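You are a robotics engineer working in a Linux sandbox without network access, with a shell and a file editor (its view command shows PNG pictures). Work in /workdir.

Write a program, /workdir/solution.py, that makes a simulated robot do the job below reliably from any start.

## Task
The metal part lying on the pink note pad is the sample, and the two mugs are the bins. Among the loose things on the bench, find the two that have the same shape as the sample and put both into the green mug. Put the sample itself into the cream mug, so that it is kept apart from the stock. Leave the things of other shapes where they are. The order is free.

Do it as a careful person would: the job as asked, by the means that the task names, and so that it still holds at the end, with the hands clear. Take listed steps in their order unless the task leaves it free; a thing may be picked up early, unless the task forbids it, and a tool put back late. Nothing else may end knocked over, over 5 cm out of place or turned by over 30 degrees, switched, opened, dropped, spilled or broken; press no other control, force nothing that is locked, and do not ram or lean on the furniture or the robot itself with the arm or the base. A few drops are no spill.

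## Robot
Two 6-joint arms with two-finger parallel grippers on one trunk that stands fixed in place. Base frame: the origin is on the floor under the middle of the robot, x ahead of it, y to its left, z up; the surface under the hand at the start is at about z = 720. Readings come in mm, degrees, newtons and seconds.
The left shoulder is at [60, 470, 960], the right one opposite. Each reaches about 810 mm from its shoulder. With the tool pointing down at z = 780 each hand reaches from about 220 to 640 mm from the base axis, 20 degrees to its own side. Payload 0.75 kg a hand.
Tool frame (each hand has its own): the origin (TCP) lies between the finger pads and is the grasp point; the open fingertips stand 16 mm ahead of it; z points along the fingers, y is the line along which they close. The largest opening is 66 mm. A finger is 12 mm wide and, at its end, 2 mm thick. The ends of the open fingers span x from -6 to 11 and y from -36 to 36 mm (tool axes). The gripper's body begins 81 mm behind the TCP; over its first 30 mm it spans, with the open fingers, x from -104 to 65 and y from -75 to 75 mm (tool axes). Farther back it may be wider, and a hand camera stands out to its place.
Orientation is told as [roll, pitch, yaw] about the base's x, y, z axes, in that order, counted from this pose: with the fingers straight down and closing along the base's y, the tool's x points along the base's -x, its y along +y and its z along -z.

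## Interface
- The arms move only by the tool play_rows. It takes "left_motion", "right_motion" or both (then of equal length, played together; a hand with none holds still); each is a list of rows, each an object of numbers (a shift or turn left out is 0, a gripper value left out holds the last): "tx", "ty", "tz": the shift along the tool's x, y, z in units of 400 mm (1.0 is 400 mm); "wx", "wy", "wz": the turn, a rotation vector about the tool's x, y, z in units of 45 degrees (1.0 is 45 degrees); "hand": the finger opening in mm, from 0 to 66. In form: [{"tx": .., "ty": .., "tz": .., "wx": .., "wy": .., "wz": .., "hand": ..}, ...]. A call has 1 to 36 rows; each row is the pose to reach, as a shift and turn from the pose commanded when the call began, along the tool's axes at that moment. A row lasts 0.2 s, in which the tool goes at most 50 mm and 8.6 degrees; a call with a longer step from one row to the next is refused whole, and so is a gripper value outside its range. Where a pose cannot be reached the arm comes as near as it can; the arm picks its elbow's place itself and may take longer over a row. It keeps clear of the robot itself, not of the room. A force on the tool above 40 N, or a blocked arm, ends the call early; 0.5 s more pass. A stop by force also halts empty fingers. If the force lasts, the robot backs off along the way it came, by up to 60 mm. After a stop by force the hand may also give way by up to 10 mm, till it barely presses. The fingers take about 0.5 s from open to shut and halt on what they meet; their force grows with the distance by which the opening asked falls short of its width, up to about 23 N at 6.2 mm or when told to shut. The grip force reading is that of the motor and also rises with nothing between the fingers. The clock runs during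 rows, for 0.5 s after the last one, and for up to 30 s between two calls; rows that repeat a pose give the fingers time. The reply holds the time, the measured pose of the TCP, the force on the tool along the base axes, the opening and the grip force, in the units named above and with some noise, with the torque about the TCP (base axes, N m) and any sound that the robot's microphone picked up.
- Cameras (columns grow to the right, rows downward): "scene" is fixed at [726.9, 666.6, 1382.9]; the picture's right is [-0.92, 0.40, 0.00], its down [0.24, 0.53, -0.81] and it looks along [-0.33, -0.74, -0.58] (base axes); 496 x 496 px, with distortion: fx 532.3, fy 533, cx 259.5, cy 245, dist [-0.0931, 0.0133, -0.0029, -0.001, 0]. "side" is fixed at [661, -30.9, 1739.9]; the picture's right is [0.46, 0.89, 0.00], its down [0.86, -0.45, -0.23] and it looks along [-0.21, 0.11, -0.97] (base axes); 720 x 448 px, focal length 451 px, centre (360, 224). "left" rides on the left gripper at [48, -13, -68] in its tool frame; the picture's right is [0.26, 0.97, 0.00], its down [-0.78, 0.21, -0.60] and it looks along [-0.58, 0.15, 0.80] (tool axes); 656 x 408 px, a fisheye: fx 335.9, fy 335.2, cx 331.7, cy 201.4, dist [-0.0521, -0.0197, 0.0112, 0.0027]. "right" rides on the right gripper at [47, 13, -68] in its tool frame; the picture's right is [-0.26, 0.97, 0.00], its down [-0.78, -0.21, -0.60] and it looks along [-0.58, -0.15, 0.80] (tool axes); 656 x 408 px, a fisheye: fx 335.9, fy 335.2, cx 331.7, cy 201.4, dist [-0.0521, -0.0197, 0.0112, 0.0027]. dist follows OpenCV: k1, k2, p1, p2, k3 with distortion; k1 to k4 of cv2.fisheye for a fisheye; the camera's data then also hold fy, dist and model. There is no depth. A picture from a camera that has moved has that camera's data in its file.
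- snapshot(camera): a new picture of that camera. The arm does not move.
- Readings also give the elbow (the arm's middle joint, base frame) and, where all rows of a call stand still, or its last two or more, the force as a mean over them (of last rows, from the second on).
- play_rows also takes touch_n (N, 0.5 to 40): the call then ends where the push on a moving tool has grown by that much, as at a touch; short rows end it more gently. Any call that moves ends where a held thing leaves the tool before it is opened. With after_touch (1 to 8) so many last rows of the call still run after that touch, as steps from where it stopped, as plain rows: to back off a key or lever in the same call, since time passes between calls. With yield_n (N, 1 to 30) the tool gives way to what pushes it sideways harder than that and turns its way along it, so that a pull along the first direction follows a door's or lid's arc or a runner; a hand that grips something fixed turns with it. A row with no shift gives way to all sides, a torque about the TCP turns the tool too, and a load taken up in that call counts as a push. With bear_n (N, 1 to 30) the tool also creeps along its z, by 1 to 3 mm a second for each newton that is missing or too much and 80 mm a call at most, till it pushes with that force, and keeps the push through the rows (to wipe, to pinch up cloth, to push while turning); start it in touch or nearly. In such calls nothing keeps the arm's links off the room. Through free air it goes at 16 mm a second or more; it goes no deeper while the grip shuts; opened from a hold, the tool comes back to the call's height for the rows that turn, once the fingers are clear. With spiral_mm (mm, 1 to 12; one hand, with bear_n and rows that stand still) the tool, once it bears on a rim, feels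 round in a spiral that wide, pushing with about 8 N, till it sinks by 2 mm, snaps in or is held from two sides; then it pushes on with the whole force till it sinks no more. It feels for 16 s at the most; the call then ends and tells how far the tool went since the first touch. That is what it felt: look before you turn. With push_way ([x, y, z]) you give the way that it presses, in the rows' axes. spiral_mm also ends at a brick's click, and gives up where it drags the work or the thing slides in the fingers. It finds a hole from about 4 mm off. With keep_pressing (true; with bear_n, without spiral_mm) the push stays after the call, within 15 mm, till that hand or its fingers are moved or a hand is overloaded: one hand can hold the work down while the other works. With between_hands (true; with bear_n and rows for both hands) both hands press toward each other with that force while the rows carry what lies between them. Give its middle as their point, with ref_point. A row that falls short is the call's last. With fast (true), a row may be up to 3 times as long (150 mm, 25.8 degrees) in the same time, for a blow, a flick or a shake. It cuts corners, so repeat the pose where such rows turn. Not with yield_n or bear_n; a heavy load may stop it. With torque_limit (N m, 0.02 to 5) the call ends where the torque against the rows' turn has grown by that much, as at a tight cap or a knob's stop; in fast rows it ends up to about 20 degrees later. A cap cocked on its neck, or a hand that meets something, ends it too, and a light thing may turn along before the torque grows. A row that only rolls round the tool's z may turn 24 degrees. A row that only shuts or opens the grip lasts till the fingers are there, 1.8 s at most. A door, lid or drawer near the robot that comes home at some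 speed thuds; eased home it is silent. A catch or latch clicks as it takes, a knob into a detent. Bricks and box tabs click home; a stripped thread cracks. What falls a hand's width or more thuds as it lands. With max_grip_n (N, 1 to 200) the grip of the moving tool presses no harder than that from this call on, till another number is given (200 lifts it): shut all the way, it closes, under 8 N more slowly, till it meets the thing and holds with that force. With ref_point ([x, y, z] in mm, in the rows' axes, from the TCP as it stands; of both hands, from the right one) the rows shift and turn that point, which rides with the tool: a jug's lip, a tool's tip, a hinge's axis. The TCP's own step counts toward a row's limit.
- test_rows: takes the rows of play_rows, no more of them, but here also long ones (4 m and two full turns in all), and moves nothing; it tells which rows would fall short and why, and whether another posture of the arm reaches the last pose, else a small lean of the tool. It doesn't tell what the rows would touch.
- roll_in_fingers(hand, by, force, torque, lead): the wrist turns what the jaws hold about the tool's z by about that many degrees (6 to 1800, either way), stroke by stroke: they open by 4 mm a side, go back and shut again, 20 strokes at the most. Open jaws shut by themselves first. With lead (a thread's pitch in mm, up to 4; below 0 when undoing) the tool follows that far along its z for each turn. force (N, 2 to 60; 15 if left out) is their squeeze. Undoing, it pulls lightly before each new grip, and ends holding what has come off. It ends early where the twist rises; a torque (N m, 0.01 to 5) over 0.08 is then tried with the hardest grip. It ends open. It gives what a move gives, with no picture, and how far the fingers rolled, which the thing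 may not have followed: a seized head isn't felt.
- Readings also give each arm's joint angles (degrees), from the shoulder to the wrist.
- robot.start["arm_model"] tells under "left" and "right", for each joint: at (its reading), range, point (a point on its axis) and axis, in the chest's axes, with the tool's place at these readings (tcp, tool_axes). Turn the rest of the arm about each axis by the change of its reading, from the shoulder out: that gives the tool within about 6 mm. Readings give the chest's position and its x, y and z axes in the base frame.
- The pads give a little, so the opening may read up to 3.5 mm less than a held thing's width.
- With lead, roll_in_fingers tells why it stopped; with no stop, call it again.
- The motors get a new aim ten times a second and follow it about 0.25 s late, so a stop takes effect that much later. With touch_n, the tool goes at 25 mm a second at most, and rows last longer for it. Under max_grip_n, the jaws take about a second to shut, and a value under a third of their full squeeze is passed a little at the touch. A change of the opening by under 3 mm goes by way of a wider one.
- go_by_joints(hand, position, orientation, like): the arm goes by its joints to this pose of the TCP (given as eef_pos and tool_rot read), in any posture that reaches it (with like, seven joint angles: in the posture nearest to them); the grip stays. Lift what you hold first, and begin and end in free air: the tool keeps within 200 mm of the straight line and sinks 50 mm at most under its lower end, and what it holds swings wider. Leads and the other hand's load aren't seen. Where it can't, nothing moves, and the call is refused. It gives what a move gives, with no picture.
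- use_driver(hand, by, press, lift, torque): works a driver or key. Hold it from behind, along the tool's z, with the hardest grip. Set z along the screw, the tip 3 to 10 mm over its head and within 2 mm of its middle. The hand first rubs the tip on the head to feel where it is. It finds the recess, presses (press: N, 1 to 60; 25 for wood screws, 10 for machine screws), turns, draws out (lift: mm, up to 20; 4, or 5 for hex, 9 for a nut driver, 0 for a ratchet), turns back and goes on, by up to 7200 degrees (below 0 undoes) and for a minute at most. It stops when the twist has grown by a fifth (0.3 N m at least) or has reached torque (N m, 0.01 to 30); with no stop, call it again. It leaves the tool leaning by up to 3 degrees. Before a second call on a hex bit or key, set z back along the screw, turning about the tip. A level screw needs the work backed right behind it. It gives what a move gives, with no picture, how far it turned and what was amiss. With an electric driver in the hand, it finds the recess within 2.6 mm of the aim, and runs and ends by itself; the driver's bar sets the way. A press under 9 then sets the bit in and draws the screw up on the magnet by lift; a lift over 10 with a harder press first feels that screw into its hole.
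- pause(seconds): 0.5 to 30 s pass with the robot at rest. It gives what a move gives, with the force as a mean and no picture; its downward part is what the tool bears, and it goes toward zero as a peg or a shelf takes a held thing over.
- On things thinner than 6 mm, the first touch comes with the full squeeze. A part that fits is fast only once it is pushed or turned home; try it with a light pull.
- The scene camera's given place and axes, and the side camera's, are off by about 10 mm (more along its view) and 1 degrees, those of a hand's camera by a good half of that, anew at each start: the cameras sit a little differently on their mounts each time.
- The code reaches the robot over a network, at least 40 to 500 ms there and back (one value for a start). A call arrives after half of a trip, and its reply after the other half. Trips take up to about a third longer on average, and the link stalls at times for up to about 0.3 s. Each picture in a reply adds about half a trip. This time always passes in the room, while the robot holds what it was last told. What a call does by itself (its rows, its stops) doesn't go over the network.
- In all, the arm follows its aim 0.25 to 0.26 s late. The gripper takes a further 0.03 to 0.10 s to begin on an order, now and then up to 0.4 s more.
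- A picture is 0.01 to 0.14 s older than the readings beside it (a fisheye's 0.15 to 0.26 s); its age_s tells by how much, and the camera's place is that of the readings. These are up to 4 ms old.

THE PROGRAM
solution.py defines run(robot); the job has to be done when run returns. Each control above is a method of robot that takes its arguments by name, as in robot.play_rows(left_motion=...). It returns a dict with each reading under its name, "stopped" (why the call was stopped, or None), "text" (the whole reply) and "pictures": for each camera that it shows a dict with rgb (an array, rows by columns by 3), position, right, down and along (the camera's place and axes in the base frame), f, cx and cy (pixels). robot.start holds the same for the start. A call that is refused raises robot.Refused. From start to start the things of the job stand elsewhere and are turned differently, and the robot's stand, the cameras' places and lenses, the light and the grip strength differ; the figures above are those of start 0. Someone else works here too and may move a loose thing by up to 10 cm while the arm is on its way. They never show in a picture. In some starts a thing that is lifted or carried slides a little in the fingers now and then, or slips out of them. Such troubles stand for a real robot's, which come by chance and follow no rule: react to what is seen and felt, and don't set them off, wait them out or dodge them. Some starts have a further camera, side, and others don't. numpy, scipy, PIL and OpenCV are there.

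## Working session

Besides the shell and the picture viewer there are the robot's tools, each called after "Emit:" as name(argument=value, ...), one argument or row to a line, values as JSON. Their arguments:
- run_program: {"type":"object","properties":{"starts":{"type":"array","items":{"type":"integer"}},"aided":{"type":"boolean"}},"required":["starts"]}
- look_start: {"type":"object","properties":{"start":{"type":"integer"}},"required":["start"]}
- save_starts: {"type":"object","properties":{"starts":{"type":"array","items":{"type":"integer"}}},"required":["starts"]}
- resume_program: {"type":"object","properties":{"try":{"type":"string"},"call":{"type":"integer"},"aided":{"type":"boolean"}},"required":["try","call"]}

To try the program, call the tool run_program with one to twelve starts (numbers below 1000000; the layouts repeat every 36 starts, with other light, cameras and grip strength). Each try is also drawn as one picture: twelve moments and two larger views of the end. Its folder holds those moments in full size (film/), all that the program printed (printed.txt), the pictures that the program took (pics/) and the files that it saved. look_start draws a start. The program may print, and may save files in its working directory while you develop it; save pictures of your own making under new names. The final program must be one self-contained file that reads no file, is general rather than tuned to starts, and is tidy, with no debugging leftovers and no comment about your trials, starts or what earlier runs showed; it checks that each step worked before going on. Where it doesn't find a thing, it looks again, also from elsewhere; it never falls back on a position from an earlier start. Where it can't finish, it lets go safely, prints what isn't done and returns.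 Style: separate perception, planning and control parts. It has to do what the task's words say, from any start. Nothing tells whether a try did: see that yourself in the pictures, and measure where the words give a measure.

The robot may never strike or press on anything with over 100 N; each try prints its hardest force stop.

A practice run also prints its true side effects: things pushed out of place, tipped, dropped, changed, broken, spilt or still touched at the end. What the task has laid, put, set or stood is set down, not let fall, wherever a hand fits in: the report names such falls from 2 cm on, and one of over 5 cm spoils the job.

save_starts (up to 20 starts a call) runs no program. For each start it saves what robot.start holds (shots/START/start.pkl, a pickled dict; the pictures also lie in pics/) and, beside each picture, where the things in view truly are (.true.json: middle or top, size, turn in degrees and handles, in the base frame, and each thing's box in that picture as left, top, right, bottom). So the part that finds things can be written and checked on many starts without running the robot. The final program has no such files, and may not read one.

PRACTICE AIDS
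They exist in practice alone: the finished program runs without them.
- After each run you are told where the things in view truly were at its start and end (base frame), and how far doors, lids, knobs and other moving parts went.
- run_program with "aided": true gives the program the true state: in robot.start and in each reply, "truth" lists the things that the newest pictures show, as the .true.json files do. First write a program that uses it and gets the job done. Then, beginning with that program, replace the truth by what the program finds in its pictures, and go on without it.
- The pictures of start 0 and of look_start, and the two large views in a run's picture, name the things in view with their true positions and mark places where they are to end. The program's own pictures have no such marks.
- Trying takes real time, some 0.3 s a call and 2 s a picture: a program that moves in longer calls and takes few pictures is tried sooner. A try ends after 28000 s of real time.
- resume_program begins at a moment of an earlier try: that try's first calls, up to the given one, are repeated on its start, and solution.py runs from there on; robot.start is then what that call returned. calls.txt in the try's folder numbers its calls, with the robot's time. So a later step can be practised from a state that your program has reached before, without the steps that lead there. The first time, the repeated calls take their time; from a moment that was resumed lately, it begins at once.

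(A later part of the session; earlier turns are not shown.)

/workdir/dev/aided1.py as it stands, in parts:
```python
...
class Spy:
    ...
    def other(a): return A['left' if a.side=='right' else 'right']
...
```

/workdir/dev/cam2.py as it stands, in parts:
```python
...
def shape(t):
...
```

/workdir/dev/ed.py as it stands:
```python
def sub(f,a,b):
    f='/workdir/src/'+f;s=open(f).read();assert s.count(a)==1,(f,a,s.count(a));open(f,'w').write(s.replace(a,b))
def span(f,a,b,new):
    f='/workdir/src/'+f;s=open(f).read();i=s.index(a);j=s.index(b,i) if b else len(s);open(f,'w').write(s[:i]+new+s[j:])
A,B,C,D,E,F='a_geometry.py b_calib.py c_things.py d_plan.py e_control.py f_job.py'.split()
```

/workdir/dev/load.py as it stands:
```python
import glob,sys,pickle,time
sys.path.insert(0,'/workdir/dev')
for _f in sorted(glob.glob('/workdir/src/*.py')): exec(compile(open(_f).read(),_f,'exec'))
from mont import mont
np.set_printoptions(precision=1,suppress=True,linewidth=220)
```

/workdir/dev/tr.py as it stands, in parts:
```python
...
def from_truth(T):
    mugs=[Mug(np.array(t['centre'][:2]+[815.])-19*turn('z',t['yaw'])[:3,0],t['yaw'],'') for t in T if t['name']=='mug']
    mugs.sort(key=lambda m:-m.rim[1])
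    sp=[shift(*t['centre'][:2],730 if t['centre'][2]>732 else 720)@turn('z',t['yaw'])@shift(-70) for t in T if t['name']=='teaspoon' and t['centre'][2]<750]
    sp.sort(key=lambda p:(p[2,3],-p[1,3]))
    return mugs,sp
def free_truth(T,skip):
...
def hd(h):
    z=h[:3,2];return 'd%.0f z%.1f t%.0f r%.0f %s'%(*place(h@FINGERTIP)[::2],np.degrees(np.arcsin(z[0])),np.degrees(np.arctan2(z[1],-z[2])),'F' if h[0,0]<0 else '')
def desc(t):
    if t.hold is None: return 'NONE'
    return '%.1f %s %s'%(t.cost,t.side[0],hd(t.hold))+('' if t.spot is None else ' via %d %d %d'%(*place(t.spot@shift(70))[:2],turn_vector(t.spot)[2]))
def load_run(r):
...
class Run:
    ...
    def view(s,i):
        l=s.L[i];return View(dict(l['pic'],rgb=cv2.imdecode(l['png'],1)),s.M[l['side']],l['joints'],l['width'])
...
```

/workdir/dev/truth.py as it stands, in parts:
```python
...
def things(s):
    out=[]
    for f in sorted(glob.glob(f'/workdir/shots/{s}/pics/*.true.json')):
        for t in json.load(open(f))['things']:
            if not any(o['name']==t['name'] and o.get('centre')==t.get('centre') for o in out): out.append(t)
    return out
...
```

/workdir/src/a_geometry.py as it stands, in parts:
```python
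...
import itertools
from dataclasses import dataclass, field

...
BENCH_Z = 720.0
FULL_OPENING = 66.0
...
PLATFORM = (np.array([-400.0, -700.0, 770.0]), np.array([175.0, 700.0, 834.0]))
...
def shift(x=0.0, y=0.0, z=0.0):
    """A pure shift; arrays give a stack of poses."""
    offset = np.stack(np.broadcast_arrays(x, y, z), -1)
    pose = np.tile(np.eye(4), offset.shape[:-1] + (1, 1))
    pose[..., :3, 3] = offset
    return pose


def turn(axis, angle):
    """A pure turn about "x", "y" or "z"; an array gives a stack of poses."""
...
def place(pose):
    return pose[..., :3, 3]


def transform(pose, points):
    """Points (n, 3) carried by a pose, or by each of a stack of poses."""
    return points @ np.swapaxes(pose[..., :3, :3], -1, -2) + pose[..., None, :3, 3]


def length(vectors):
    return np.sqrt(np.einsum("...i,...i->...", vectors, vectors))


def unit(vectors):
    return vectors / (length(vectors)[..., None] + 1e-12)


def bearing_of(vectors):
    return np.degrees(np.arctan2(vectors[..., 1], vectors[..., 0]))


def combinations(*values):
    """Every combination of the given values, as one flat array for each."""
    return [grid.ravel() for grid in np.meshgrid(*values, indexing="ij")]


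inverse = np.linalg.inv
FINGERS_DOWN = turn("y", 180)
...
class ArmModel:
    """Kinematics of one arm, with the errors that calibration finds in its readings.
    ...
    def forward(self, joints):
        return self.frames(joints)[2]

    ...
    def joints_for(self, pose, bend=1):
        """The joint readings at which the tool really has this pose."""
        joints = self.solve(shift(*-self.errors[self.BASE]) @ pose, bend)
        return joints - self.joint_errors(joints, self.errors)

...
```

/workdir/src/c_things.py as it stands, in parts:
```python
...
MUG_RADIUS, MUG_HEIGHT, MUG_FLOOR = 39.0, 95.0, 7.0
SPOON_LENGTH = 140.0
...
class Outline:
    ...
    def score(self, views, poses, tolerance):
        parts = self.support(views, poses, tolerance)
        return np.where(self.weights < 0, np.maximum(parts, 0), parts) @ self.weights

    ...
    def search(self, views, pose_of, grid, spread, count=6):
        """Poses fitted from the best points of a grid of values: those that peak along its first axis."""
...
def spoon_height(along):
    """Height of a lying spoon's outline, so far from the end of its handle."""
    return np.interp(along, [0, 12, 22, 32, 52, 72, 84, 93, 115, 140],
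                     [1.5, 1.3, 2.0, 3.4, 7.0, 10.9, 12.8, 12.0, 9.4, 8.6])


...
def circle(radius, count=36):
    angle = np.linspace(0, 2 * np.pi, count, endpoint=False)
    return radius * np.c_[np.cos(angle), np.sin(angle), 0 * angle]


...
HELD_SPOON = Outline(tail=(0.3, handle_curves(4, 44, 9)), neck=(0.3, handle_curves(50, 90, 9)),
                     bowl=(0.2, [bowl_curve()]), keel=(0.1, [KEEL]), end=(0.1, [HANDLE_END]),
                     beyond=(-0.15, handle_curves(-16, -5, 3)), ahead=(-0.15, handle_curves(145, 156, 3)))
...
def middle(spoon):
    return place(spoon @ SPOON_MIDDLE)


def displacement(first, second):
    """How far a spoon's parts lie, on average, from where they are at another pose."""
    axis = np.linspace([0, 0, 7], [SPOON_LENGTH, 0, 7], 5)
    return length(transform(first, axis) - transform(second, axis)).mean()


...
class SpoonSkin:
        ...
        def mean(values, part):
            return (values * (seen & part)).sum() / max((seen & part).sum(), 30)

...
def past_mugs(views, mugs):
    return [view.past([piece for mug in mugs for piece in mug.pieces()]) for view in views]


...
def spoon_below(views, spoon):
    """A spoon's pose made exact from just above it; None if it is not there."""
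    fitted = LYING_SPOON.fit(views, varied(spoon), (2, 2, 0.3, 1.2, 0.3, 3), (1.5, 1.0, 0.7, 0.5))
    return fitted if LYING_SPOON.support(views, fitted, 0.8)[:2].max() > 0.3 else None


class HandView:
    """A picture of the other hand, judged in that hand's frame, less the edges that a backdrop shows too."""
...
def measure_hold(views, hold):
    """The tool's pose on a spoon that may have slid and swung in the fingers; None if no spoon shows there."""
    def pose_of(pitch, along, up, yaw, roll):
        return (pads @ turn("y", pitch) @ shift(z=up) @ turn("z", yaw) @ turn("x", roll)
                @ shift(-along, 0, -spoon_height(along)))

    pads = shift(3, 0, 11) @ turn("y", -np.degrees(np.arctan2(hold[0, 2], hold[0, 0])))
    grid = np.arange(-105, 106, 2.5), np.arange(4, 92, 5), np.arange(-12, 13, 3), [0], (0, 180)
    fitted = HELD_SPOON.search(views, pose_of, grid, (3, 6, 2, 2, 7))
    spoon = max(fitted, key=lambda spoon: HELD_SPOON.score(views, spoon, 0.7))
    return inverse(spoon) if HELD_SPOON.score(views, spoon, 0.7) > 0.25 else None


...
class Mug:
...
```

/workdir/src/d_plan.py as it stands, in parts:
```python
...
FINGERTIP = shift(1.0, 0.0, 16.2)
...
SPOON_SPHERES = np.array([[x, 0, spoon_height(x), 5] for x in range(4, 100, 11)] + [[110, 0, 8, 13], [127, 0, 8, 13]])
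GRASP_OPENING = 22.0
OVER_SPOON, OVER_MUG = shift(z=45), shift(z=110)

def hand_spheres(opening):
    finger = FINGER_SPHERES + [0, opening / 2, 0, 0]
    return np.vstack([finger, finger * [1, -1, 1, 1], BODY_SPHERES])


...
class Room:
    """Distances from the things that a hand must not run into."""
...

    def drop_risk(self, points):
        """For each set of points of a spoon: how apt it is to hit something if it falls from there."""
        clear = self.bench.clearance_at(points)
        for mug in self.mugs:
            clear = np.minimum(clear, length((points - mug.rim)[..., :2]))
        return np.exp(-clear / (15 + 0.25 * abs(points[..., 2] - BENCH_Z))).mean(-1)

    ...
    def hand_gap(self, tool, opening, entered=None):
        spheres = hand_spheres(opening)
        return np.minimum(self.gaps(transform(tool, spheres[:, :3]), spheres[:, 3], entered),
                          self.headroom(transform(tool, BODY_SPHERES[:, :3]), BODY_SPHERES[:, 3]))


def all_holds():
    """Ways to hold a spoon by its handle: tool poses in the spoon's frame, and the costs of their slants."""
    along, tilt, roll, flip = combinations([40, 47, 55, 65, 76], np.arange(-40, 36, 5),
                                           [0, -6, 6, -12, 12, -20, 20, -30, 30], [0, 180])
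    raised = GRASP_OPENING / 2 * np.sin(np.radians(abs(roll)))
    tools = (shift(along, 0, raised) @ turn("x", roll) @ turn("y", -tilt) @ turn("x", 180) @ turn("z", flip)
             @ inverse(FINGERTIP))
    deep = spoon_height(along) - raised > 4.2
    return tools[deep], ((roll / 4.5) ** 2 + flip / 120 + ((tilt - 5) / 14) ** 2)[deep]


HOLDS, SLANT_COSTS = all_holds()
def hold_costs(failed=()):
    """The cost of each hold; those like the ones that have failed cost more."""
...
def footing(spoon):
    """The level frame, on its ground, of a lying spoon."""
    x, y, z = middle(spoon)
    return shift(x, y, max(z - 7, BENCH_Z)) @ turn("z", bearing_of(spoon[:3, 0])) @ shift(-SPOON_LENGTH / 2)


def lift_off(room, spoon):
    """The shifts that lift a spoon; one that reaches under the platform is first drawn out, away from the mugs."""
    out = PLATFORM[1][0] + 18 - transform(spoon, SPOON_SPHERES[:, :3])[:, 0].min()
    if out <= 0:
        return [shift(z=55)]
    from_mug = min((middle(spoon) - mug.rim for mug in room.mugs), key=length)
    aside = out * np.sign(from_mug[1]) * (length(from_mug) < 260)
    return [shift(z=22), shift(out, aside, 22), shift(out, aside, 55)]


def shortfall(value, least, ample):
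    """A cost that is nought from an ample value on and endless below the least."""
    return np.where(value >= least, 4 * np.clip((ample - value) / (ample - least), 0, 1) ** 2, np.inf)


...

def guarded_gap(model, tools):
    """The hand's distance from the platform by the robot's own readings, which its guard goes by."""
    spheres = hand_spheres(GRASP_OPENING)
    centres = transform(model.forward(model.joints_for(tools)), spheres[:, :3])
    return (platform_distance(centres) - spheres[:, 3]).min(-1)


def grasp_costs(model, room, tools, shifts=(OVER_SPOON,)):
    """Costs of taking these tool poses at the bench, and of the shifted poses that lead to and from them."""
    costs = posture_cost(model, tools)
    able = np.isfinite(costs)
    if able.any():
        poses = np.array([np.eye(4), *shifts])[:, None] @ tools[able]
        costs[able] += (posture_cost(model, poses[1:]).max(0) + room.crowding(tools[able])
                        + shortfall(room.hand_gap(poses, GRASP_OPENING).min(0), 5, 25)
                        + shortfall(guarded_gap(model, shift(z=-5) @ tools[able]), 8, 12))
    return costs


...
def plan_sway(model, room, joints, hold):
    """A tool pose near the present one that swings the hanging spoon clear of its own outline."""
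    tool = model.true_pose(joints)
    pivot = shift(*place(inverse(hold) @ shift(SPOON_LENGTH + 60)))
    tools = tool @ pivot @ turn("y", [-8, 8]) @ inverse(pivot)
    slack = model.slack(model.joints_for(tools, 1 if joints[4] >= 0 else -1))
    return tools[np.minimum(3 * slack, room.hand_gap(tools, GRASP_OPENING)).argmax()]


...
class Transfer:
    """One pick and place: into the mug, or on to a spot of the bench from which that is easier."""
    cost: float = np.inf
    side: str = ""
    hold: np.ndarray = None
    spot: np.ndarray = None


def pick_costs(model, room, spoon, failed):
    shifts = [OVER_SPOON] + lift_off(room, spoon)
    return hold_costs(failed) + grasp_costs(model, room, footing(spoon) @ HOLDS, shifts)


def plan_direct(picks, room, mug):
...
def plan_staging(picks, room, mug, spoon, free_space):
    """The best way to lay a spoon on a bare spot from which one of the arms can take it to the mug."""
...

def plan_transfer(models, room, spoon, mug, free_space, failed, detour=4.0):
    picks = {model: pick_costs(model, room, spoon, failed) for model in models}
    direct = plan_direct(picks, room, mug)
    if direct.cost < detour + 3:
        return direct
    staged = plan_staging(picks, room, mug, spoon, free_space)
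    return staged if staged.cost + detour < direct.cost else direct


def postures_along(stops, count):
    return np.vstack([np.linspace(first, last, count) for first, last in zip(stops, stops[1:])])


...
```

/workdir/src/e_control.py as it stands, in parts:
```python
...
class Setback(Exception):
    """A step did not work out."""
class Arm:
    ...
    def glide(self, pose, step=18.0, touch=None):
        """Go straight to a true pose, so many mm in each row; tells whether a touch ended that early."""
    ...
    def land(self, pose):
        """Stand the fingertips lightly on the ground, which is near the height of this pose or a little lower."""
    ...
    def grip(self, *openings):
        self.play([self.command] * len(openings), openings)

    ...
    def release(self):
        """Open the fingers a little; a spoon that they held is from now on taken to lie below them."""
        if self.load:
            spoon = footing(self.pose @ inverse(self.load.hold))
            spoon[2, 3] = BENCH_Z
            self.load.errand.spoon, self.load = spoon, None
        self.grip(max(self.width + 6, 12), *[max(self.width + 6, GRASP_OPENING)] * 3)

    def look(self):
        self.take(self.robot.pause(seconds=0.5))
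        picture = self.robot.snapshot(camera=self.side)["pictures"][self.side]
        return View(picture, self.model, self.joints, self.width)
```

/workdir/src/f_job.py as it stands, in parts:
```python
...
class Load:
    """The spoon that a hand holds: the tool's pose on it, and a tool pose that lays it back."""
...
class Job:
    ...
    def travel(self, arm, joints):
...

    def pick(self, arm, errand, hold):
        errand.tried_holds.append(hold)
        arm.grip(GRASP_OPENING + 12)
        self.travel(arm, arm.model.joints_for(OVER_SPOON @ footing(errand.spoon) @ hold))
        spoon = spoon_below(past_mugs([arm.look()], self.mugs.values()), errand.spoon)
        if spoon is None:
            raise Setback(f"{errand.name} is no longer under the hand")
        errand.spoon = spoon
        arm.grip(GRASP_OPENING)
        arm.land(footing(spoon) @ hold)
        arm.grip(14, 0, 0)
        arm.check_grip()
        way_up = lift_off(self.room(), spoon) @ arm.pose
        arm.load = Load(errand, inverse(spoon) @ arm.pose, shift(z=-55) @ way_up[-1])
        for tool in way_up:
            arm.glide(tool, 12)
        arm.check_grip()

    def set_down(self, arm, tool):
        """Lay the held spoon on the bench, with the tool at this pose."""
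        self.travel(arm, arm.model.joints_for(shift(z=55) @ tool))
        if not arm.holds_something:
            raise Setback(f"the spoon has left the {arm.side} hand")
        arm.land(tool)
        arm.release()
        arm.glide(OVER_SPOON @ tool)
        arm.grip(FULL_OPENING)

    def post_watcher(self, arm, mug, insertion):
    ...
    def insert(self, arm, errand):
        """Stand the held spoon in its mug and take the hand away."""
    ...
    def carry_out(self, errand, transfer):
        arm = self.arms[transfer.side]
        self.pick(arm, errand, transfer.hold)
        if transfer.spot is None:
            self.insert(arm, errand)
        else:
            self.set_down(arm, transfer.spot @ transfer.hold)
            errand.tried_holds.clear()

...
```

View /tmp/a.png

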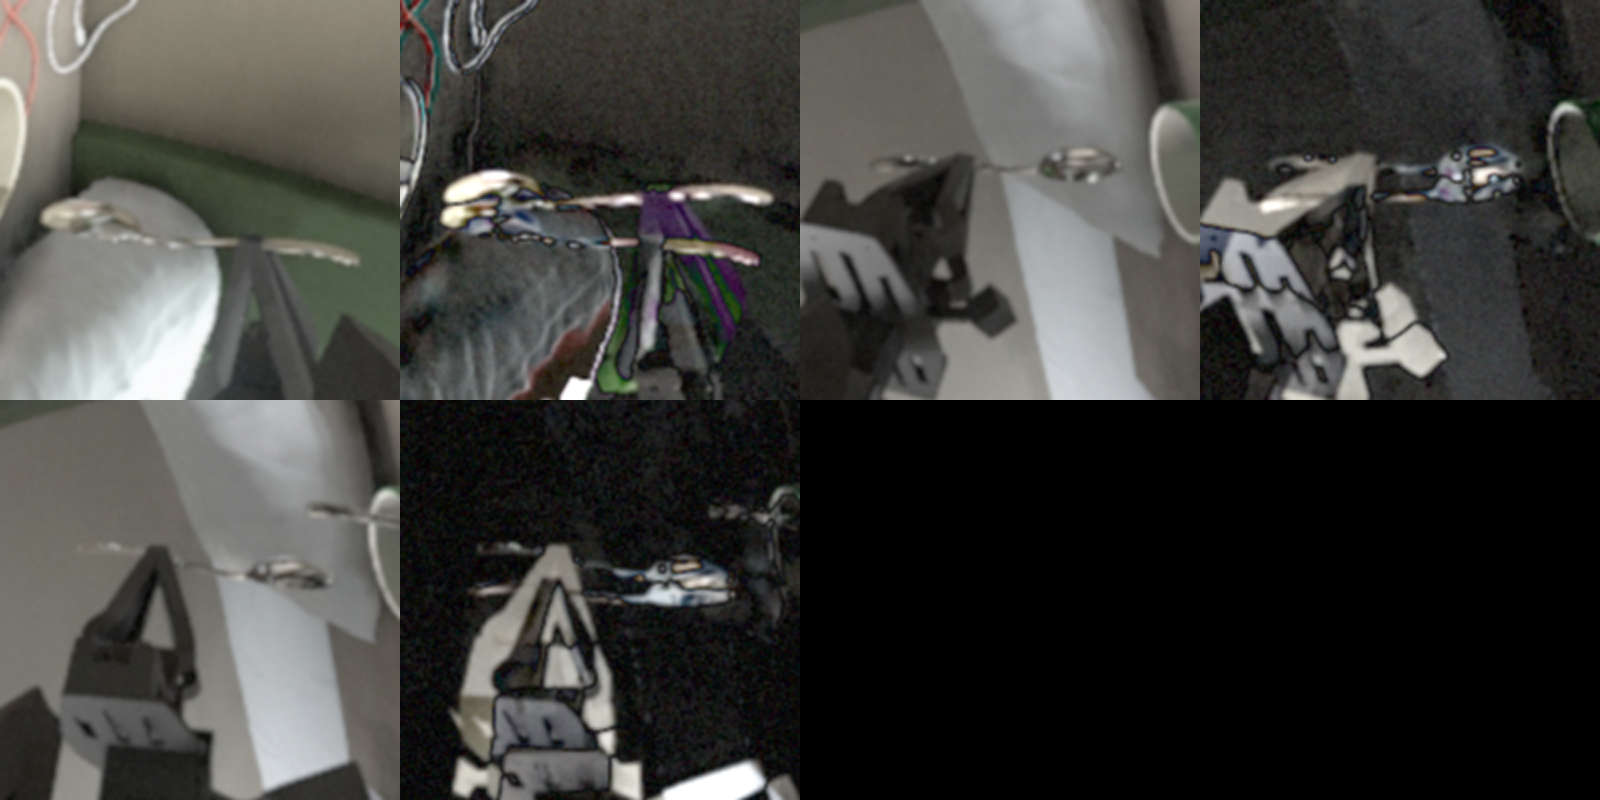

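```bash
cd /workdir/dev; cat > t_reach.py <<'E'
from tr import *
class B:
    def height_at(s,p): return np.full(p.shape[:-1],740.)
    def clearance_at(s,p): return np.full(p.shape[:-1],100.)
R=Run('16_28');M=list(R.M.values())
mugs=[Mug(np.array([500,180,815.]),0,'green'),Mug(np.array([520,-40,815.]),0,'cream')]
room=Room(B(),mugs)
for y in (-150,0,130,260):
    o=[]
    for h in range(0,360,20):
        best='---'
        for x in range(240,120,-10):
            sp=shift(x,y,720)@turn('z',h)@shift(-70)
            if not any(np.isfinite(pick_costs(m,room,sp,[]).min()) for m in M): break
            best=x
        o.append(best)
    print(y,*o)
E
time python t_reach.py
python - <<'E'
from ed import *
sub(C,'''    fitted = HELD_SPOON.search(views, pose_of, grid, (3, 6, 2, 2, 7))
    spoon = max(fitted, key=lambda spoon: HELD_SPOON.score(views, spoon, 0.7))
    return inverse(spoon) if HELD_SPOON.score(views, spoon, 0.7) > 0.25 else None
''','''    spoons = np.array([spoon for view in views for spoon in HELD_SPOON.search([view], pose_of, grid, (3, 6, 2, 2, 7))])
    # The play in the joints shifts the hand a little from one picture to the next.
    play = shift(*combinations(range(-4, 5), [0], range(-4, 5)))[:, None]
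    scores = np.mean([HELD_SPOON.score([view], play @ spoons, 0.7).max(0) for view in views], 0)
    scores -= [0.1 * min(displacement(spoon, inverse(hold)) / 25, 1) for spoon in spoons]
    return inverse(spoons[scores.argmax()]) if scores.max() > 0.22 else None
''')
sub(D,"shift(SPOON_LENGTH + 60)","shift(SPOON_LENGTH + 110)")
sub(D,'turn("y", [-8, 8])','turn("y", [-7, 7])')
span(D,'def lift_off(','def shortfall','''def approach(tool):
    """The pose from which a hand goes down to the bench, and to which it comes back."""
    return shift(z=20) @ tool @ shift(z=-28)


def lift_off(room, spoon):
    """The shifts that lift a spoon; one that reaches under the platform or a mug's ear is first drawn out."""
    offsets = np.vstack([circle(radius, 16) for radius in (20, 40, 60, 85, 115)])
    ways = transform(spoon, SPOON_SPHERES[:, :3]) + np.linspace(0, offsets, 6)[:, :, None]
    covered = room.overhang(ways, SPOON_SPHERES[:, 3])
    if not covered[0].any():
        return [shift(z=55)]
    costs = length(offsets) / 10 + covered[-1] + covered.max(0) + 10 * room.drop_risk(ways).mean(0)
    x, y, _ = offsets[costs.argmin()]
    return [shift(z=10), shift(x, y, 22), shift(x, y, 55)]


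''')
sub(D,'''    def drop_risk(self''','''    def overhang(self, centres, radii):
        """How far each set of spheres reaches under the platform, or into the sweep of a mug's ear."""
        depths = [PLATFORM[1][0] + 10 - centres[..., 0]]
        depths += [2 * MUG_RADIUS - length((centres - mug.rim)[..., :2]) for mug in self.mugs]
        return np.maximum(np.array(depths) + radii, 0).max(-1).sum(0)

    def drop_risk(self''')
sub(D,"OVER_SPOON, OVER_MUG = shift(z=45), shift(z=110)","OVER_MUG = shift(z=110)")
sub(D,"def grasp_costs(model, room, tools, shifts=(OVER_SPOON,)):","def grasp_costs(model, room, tools, shifts=()):")
sub(D,"        poses = np.array([np.eye(4), *shifts])[:, None] @ tools[able]\n","        poses = np.array([tools[able], approach(tools[able])] + [lift @ tools[able] for lift in shifts])\n")
sub(D,'''    shifts = [OVER_SPOON] + lift_off(room, spoon)
    return hold_costs(failed) + grasp_costs(model, room, footing(spoon) @ HOLDS, shifts)''','''    return hold_costs(failed) + grasp_costs(model, room, footing(spoon) @ HOLDS, lift_off(room, spoon))''')
sub(D,'''combinations([40, 47, 55, 65, 76], np.arange(-40, 36, 5),
                                           [0, -6, 6, -12, 12, -20, 20, -30, 30], [0, 180])''','''combinations([30, 40, 47, 55, 65, 76, 83], np.arange(-50, 51, 5),
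                                           [0, -6, 6, -12, 12, -20, 20, -30, 30, -38, 38, -46, 46], [0, 180])''')
sub(D,'''    deep = spoon_height(along) - raised > 4.2
    return tools[deep], ((roll / 4.5) ** 2 + flip / 120 + ((tilt - 5) / 14) ** 2)[deep]''','''    bite = spoon_height(along) - raised
    costs = (roll / 4.5) ** 2 + flip / 120 + ((tilt - 5) / 14) ** 2 + 25 * (bite < 4.2)
    return tools[bite > 2.5], costs[bite > 2.5]''')
sub(F,"arm.model.joints_for(OVER_SPOON @ footing(errand.spoon) @ hold)","arm.model.joints_for(approach(footing(errand.spoon) @ hold))")
sub(F,"arm.glide(OVER_SPOON @ tool)","arm.glide(approach(tool))")
sub(F,'''            arm.release()
            if place(arm.pose)[2] < BENCH_Z + 170:
                arm.glide(OVER_SPOON @ arm.pose)
''','''            if arm.width < 1:
                arm.glide(shift(z=6) @ arm.pose)
            arm.release()
            if place(arm.pose)[2] < BENCH_Z + 170:
                arm.glide(approach(arm.pose))
''')
E
time python t_reach.py
```

```text
-150 180 180 190 190 200 200 200 180 160 150 160 180 200 200 200 190 190 180
0 180 180 190 190 200 200 200 180 160 160 170 180 200 200 200 190 190 180
130 190 190 190 190 210 200 200 180 170 170 170 180 200 210 200 190 190 190
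260 190 190 190 190 200 210 200 180 170 170 170 180 200 210 200 190 190 180
-150 170 170 180 180 190 190 190 170 150 140 150 170 190 190 190 180 180 170
0 170 170 180 190 190 190 190 170 150 140 170 170 190 190 190 180 180 170
130 180 170 180 180 190 200 190 170 160 170 170 170 190 200 200 190 180 170
260 180 170 180 180 190 190 190 170 170 160 160 170 190 190 190 180 180 170
real	0m9.854s
user	0m8.649s
sys	0m1.403s

real	0m29.490s
user	0m25.969s
sys	0m3.692s
```

```bash
cd /workdir/dev; cat > t_moves.py <<'E'
import glob,re,numpy as np
for d in sorted(glob.glob('/workdir/runs/01[0456789]_*')+glob.glob('/workdir/runs/0[2-9]*')):
    first=None;seen=[];grip=0
    for l in open(d+'/spy.txt'):
        T=[eval(x) for x in re.findall(r"\('[tm]'[^)]*\)",l)]
        m=re.search(r"\] ([\d.]+) \(",l)
        if m and float(m.group(1))<15: grip=int(l.split()[0])
        if not T: continue
        if first is None: first=T;seen=list(T)
        for t in T:
            ds=[np.hypot(t[1]-s[1],t[2]-s[2]) for s in seen if s[0]==t[0]]
            if min(ds)>15:
                seen.append(t)
                if t[0]=='m' or (t[3]<740 and int(l.split()[0])-grip>8):
                    gone=[s for s in first if s[0]==t[0] and s not in T and np.hypot(t[1]-s[1],t[2]-s[2])<115]
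                    print(d[14:],l.split()[0],t,[(s[1],s[2],s[4],round(np.hypot(t[1]-s[1],t[2]-s[2]))) for s in gone])
E
python t_moves.py; ls ../shots | wc -l; cat truth.py | head -20
```

```text
010_start1 142 ('t', 362, 296, 727, 174, 10) [(319, 224, -179, 84)]
010_start6 670 ('t', 515, -104, 727, 171, 0) [(455, -98, 171, 60)]
010_start6 671 ('t', 546, -108, 727, 171, 0) [(455, -98, 171, 92), (545, -220, -90, 112)]
014_start18 135 ('m', 462, 162, 767, -75, 0) [(453, 224, -71, 63)]
014_start27 117 ('t', 289, 46, 727, -51, 13) [(238, 47, -55, 51)]
014_start7 112 ('t', 291, 275, 727, 154, 9) [(241, 230, 166, 67)]
015_start14 140 ('t', 396, -91, 727, -16, 18) [(471, -36, -14, 93)]
015_start17 187 ('t', 243, 196, 727, 163, 5) [(323, 164, 164, 86)]
016_start20 173 ('t', 318, 184, 727, 161, 13) [(367, 190, 157, 49)]
016_start22 172 ('t', 328, -35, 727, 3, 13) [(255, -59, -1, 77)]
016_start25 115 ('t', 364, 239, 727, 2, 11) [(328, 258, 6, 41)]
016_start25 116 ('t', 416, 213, 727, 0, 0) [(328, 258, 6, 99)]
016_start28 117 ('t', 200, 62, 727, -111, 13) [(244, 38, -107, 50)]
40
import json,glob,sys,pickle
def things(s):
    out=[]
    for f in sorted(glob.glob(f'/workdir/shots/{s}/pics/*.true.json')):
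        for t in json.load(open(f))['things']:
            if not any(o['name']==t['name'] and o.get('centre')==t.get('centre') for o in out): out.append(t)
    return out
if __name__=='__main__':
    for s in sys.argv[1:]:
        d=pickle.load(open(f'/workdir/shots/{s}/start.pkl','rb'))
        print('---',s,d['left_eef_pos'],d['right_eef_pos'],d['chest position'],list(d['pictures']))
        for t in sorted(things(s),key=lambda t:t['name']):
            print('  ',t['name'],t.get('centre'),t.get('size'),t.get('yaw'),t.get('tilt'),t.get('foot_top_z'),t.get('handles',''))
```

```bash
cd /workdir/dev; cat > t_sim.py <<'E'
from tr import *
from truth import things
class B:
    def __init__(s,f): s.f=f
    def height_at(s,p): return np.full(p.shape[:-1],740.)
    def clearance_at(s,p): return s.f(p)
rng=np.random.default_rng(int(sys.argv[1]));n=0;bad=[];st=0;tt=[]
for s in range(36):
    T=things(s);start=pickle.load(open(f'/workdir/shots/{s}/start.pkl','rb'));M=[ArmModel(start,k) for k in SIDES]
    mugs,sp=from_truth(T)
    if len(sp)<3 or len(mugs)<2: continue
    for k in (0,1):
        f=free_truth(T,sp[k]);room=Room(B(f),mugs)
        for _ in range(int(sys.argv[2])):
            for _ in range(50):
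                d=rng.uniform(50,100)*turn('z',rng.uniform(0,360))[:3,0];p=shift(*d)@sp[k]
                if min((f(transform(shift(*d*u)@sp[k],SPOON_SPHERES[:,:3]))-SPOON_SPHERES[:,3]).min() for u in (.3,.6,1))>2: break
            n+=1;t0=time.time();t=plan_transfer(M,room,p,mugs[0],f,[]);tt.append(time.time()-t0);st+=t.spot is not None
            if not t.side or t.cost>40: print(s,k,middle(p)[:2],int(bearing_of(p[:3,0])),'mug',[int(length((transform(p,SPOON_SPHERES[:,:3])-m.rim)[:,:2]).min()) for m in mugs],desc(t),'pick',[round(float(pick_costs(m,room,p,[]).min()),0) for m in M])
print(n,'staged',st,np.mean(tt),max(tt))
E
time python t_sim.py 0 3
```

```text
2 1 [170.3  52.6] 6 mug [279, 351] NONE pick [inf, inf]
2 1 [151.1 113. ] 6 mug [259, 401] NONE pick [inf, inf]
7 0 [147.1 223.7] 166 mug [303, 426] NONE pick [inf, inf]
9 1 [134.7  73.2] 53 mug [288, 465] NONE pick [inf, inf]
16 1 [201.6 -63.4] -111 mug [305, 419] 56.5 l d55 z3.8 t30 r-20  pick [55.0, 51.0]
18 0 [178.2 229.1] 47 mug [231, 455] 67.5 l d83 z5.5 t-30 r30  via 280 200 140 pick [62.0, inf]
18 1 [181.8 -76.3] -52 mug [405, 279] 66.5 r d83 z5.5 t-25 r-30 F via 360 -40 -120 pick [91.0, 61.0]
19 0 [137.6 195.3] 10 mug [297, 415] NONE pick [inf, inf]
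20 1 [194.5 -17.8] 71 mug [351, 433] 59.8 l d83 z5.5 t-15 r30  via 280 0 119 pick [55.0, 56.0]
21 0 [159.4 204.4] 19 mug [260, 353] NONE pick [inf, inf]
22 0 [161.9 221.3] 8 mug [270, 496] NONE pick [inf, inf]
22 0 [174.7 135.4] 8 mug [237, 430] NONE pick [inf, inf]
24 1 [210.7  74.1] -76 mug [333, 412] 42.5 r d83 z3.8 t-30 r-20  via 280 -20 -100 pick [41.0, 39.0]
24 1 [161.5  10.3] -76 mug [397, 449] NONE pick [inf, inf]
27 1 [143.   63.5] -55 mug [353, 401] NONE pick [inf, inf]
28 1 [193.8  62.8] -107 mug [257, 256] 85.5 l d65 z5.5 t30 r-30  pick [79.0, 85.0]
32 1 [187.7 -19. ] 100 mug [362, 420] NONE pick [inf, inf]
34 1 [161.1  -6.5] 0 mug [166, 349] NONE pick [inf, inf]
34 1 [155.3  73. ] 0 mug [192, 381] NONE pick [inf, inf]
35 0 [197.7 179.5] -81 mug [385, 588] 59.5 l d83 z5.5 t-10 r-30  via 280 140 -160 pick [56.0, inf]
35 0 [205.8 125.1] -81 mug [367, 553] 53.3 l d76 z5.5 t0 r-30  via 280 140 180 pick [50.0, 60.0]
216 staged 64 0.31544888571456625 0.8037183284759521
real	1m10.765s
user	1m8.935s
sys	0m1.696s
```

```bash
cd /workdir/dev; python - <<'E'
from ed import *
sub(D,'''combinations([30, 40, 47, 55, 65, 76, 83], np.arange(-50, 51, 5),
                                           [0, -6, 6, -12, 12, -20, 20, -30, 30, -38, 38, -46, 46], [0, 180])''','''combinations([40, 47, 55, 65, 76], np.arange(-40, 36, 5),
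                                           [0, -6, 6, -12, 12, -20, 20, -30, 30], [0, 180])''')
sub(D,'''    bite = spoon_height(along) - raised
    costs = (roll / 4.5) ** 2 + flip / 120 + ((tilt - 5) / 14) ** 2 + 25 * (bite < 4.2)
    return tools[bite > 2.5], costs[bite > 2.5]''','''    deep = spoon_height(along) - raised > 4.2
    return tools[deep], ((roll / 4.5) ** 2 + flip / 120 + ((tilt - 5) / 14) ** 2)[deep]''')
span(D,'def lift_off(','def shortfall','''def way_out(room, spoon, margin):
    """The level shift that takes a spoon from under the platform and the mugs' ears; None if it lies clear."""
    offsets = np.vstack([circle(radius, 24) for radius in (20, 40, 60, 85, 115)])
    ways = transform(spoon, SPOON_SPHERES[:, :3]) + np.linspace(0, offsets, 8)[:, :, None]
    covered = room.overhang(ways, SPOON_SPHERES[:, 3] + margin)
    if not covered[0].any():
        return None
    brushed = np.maximum(SPOON_SPHERES[:, 3] + 15 - room.bench.clearance_at(ways), 0).max(-1)
    costs = length(offsets) / 10 + covered[-1] + 2 * covered.max(0) + 8 * brushed.mean(0)
    return shift(*offsets[costs.argmin()])


def lift_off(room, spoon):
    """The shifts that lift a spoon."""
    out = way_out(room, spoon, 0)
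    return [shift(z=55)] if out is None else [shift(z=10), shift(z=22) @ out, shift(z=55) @ out]


''')
sub(D,'''    """One pick and place: into the mug, or on to a spot of the bench from which that is easier."""''','''    """One move of a spoon: into the mug, or carried or dragged to a spot from which that is easier."""''')
sub(D,'''    spot: np.ndarray = None

''','''    spot: np.ndarray = None
    dragged: bool = False

''')
span(D,'def plan_transfer(','def postures_along','''def plan_drag(model, room, spoon, failed):
    """The best way to draw a spoon out into the open with a fingertip on one of its ends."""
    out = way_out(room, spoon, 30)
    if out is None:
        return Transfer()
    end, bearing, lean, spin = combinations((0, 1), range(0, 360, 20), (5, 20, 30, 38, 45, 52), range(0, 360, 30))
    contacts = transform(spoon, np.array([[14, 0, 1.5], [116, 0, 1.5]]))
    tools = (shift(*contacts[end].T) @ turn("z", bearing) @ turn("y", lean) @ FINGERS_DOWN @ turn("z", spin)
             @ inverse(FINGERTIP))
    holds = inverse(footing(spoon)) @ tools
    costs = (grasp_costs(model, room, tools, [out, shift(z=45) @ out], 0) + (lean / 25) ** 2
             - (contacts[end] - middle(spoon)) @ unit(place(out)) / 10 + 3 * (end == 0))
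    for hold in failed:
        costs += 4 * np.exp(-length(place(holds) - place(hold)) / 30)
    return Transfer(costs.min(), model.side, holds[costs.argmin()], out @ footing(spoon), dragged=True)


def plan_transfer(models, room, spoon, mug, free_space, failed):
    picks = {model: pick_costs(model, room, spoon, failed) for model in models}
    best = plan_direct(picks, room, mug)
    if best.cost > STAGING_COST + 3:
        best = best.or_cheaper(plan_staging(picks, room, mug, spoon, free_space), STAGING_COST)
    if best.cost > DRAGGING_COST:
        for model in models:
            best = best.or_cheaper(plan_drag(model, room, spoon, failed), DRAGGING_COST)
    return best


''')
sub(D,'''    dragged: bool = False
''','''    dragged: bool = False

    def or_cheaper(self, other, surcharge):
        return replace(other, cost=other.cost + surcharge) if other.cost + surcharge < self.cost else self
''')
sub(A,"import dataclass, field","import dataclass, field, replace")
sub(D,"OVER_MUG = shift(z=110)\n","OVER_MUG = shift(z=110)\nSTAGING_COST, DRAGGING_COST = 4.0, 28.0\n")
sub(D,'''def guarded_gap(model, tools):''','''def guarded_gap(model, tools, opening):''')
sub(D,'''    spheres = hand_spheres(GRASP_OPENING)
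    centres = transform(model.forward(''','''    spheres = hand_spheres(opening)
    centres = transform(model.forward(''')
sub(D,"tools, shifts=()):","tools, shifts=(), opening=GRASP_OPENING):")
sub(D,"room.hand_gap(poses, GRASP_OPENING).min(0), 5, 25)","room.hand_gap(poses, opening).min(0), 5, 25)")
sub(D,"shift(z=-5) @ tools[able]), 8, 12)","shift(z=-5) @ tools[able], opening), 8, 12)")
span(F,'    def pick(','        arm.grip(14, 0, 0)','''    def reach_for(self, arm, errand, hold, opening):
        """Bring a hand over a spoon, check its place from there, and stand the fingertips down for a hold."""
        errand.tried_holds.append(hold)
        arm.grip(GRASP_OPENING + 12)
        self.travel(arm, arm.model.joints_for(approach(footing(errand.spoon) @ hold)))
        spoon = spoon_below(past_mugs([arm.look()], self.mugs.values()), errand.spoon)
        if spoon is None:
            raise Setback(f"{errand.name} is no longer under the hand")
        errand.spoon = spoon
        arm.grip(opening)
        arm.land(footing(spoon) @ hold)

    def drag(self, arm, errand, transfer):
        self.reach_for(arm, errand, transfer.hold, 0)
        x, y, _ = place(transfer.spot) - place(footing(errand.spoon))
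        errand.spoon = shift(x, y) @ errand.spoon
        arm.glide(shift(z=-4) @ arm.pose, 2.5)
        arm.glide(shift(x, y, -5) @ arm.pose, 5)
        arm.glide(shift(z=45) @ arm.pose)
        arm.grip(FULL_OPENING)

    def pick(self, arm, errand, hold):
        self.reach_for(arm, errand, hold, GRASP_OPENING)
''')
sub(F,"lift_off(self.room(), spoon) @ arm.pose","lift_off(self.room(), errand.spoon) @ arm.pose")
sub(F,"Load(errand, inverse(spoon) @ arm.pose","Load(errand, inverse(errand.spoon) @ arm.pose")
sub(F,'''        self.pick(arm, errand, transfer.hold)
        if transfer.spot is None:''','''        if transfer.dragged:
            self.drag(arm, errand, transfer)
            return
        self.pick(arm, errand, transfer.hold)
        if transfer.spot is None:''')
E
sed -i "s/    return '%.1f %s %s'%(t.cost,t.side\[0\],hd(t.hold))/    return 'DRAG '*t.dragged+'%.1f %s %s'%(t.cost,t.side[0],hd(t.hold))/" tr.py
sed -i 's/t.cost>40/t.cost>28 or t.dragged/' t_sim.py; python t_sim.py 0 3; python t_hold4.py 16 >/dev/null; python - <<'E'
import sys;sys.path.insert(0,'/workdir/dev')
from tr import *
for r in ('16_26','16_22'):
    R=Run(r)
    for name,I,a,res in R.calls:
        if name=='measure_hold':
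            H,h=a;print(hd(measure_hold([HandView(R.view(i),T,6.3,R.view(b),m) for i,(T,b,m) in zip(I,H)],h)),end='| ')
E
```

```text
2 1 [170.3  52.6] 6 mug [279, 351] DRAG 25.8 r d116 z1.5 t-20 r23 F via 269 -4 6 pick [inf, inf]
2 1 [187.4  21.7] 6 mug [289, 320] DRAG 24.9 r d116 z1.5 t-14 r15 F via 287 -35 6 pick [20.0, 19.0]
2 1 [151.1 113. ] 6 mug [259, 401] DRAG 26.2 l d116 z1.5 t-30 r3 F via 266 112 6 pick [inf, inf]
7 0 [147.1 223.7] 166 mug [303, 426] DRAG 27.5 l d14 z1.5 t29 r8  via 262 223 166 pick [inf, inf]
9 1 [134.7  73.2] 53 mug [288, 465] NONE pick [inf, inf]
16 1 [201.6 -63.4] -111 mug [305, 419] DRAG 29.8 r d14 z1.5 t0 r-20  via 261 -63 -110 pick [56.0, 51.0]
18 0 [178.2 229.1] 47 mug [231, 455] DRAG 29.8 l d116 z1.5 t-11 r28  via 277 171 47 pick [inf, inf]
18 1 [181.8 -76.3] -52 mug [405, 279] DRAG 29.0 r d116 z1.5 t-25 r-17  via 281 -18 -52 pick [inf, inf]
19 0 [137.6 195.3] 10 mug [297, 415] DRAG 28.1 l d116 z1.5 t-37 r8 F via 252 195 9 pick [inf, inf]
19 0 [175.5 304. ] 10 mug [260, 462] DRAG 25.5 l d116 z1.5 t-17 r-10 F via 286 274 9 pick [41.0, inf]
20 1 [ 221.1 -115.7] 71 mug [356, 381] DRAG 27.1 r d116 z1.5 t-6 r19 F via 241 -115 70 pick [24.0, 25.0]
20 1 [194.5 -17.8] 71 mug [351, 433] DRAG 27.9 l d116 z1.5 t-18 r24  via 254 -17 70 pick [57.0, 58.0]
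21 0 [175.  296.6] 19 mug [266, 412] DRAG 25.5 l d116 z1.5 t-19 r7 F via 286 266 19 pick [29.0, inf]
21 0 [159.4 204.4] 19 mug [260, 353] DRAG 27.8 l d116 z1.5 t-28 r11  via 274 204 19 pick [inf, inf]
22 0 [161.9 221.3] 8 mug [270, 496] DRAG 25.0 l d116 z1.5 t-30 r5 F via 276 221 7 pick [inf, inf]
22 0 [174.7 135.4] 8 mug [237, 430] DRAG 25.3 l d116 z1.5 t-25 r-17 F via 285 165 7 pick [inf, inf]
24 1 [210.7  74.1] -76 mug [333, 412] DRAG 24.2 r d116 z1.5 t-11 r-17  via 232 -7 -75 pick [50.0, 55.0]
24 1 [161.5  10.3] -76 mug [397, 449] NONE pick [inf, inf]
27 1 [143.   63.5] -55 mug [353, 401] NONE pick [inf, inf]
28 1 [216.9 -10.7] -107 mug [244, 215] DRAG 28.7 l d14 z1.5 t17 r-11  via 255 0 -107 pick [25.0, 26.0]
28 1 [193.8  62.8] -107 mug [257, 256] DRAG 33.7 l d14 z1.5 t18 r-25  via 245 32 -107 pick [inf, inf]
32 1 [187.7 -19. ] 100 mug [362, 420] DRAG 32.6 r d14 z1.5 t5 r30 F via 247 -18 100 pick [inf, inf]
34 1 [161.1  -6.5] 0 mug [166, 349] DRAG 29.0 r d116 z1.5 t-28 r27  via 242 -87 0 pick [inf, inf]
34 1 [155.3  73. ] 0 mug [192, 381] DRAG 27.6 l d116 z1.5 t-35 r-15 F via 213 57 0 pick [inf, inf]
35 0 [225.1 206.5] -81 mug [367, 581] DRAG 27.9 l d116 z1.5 t-3 r-20 F via 245 206 -81 pick [25.0, inf]
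35 0 [197.7 179.5] -81 mug [385, 588] DRAG 28.8 l d116 z1.5 t-4 r-30  via 237 179 -81 pick [58.0, inf]
35 0 [205.8 125.1] -81 mug [367, 553] DRAG 31.1 l d116 z1.5 t-4 r-30 F via 240 145 -81 pick [50.0, 60.0]
216 staged 76 0.29015845943380286 0.8060696125030518
d45 z2.2 t11 r9 | d42 z4.5 t9 r-9 | d53 z3.2 t17 r-6 | d53 z3.4 t14 r-3 | d50 z4.4 t-2 r8 F| d47 z4.0 t-0 r10 F| d44 z3.1 t11 r10 | d43 z2.1 t13 r-1 | d39 z-1.1 t14 r10 F| d38 z-1.0 t17 r8 F| d45 z1.2 t12 r-1 | d50 z1.8 t12 r-7 | 
```

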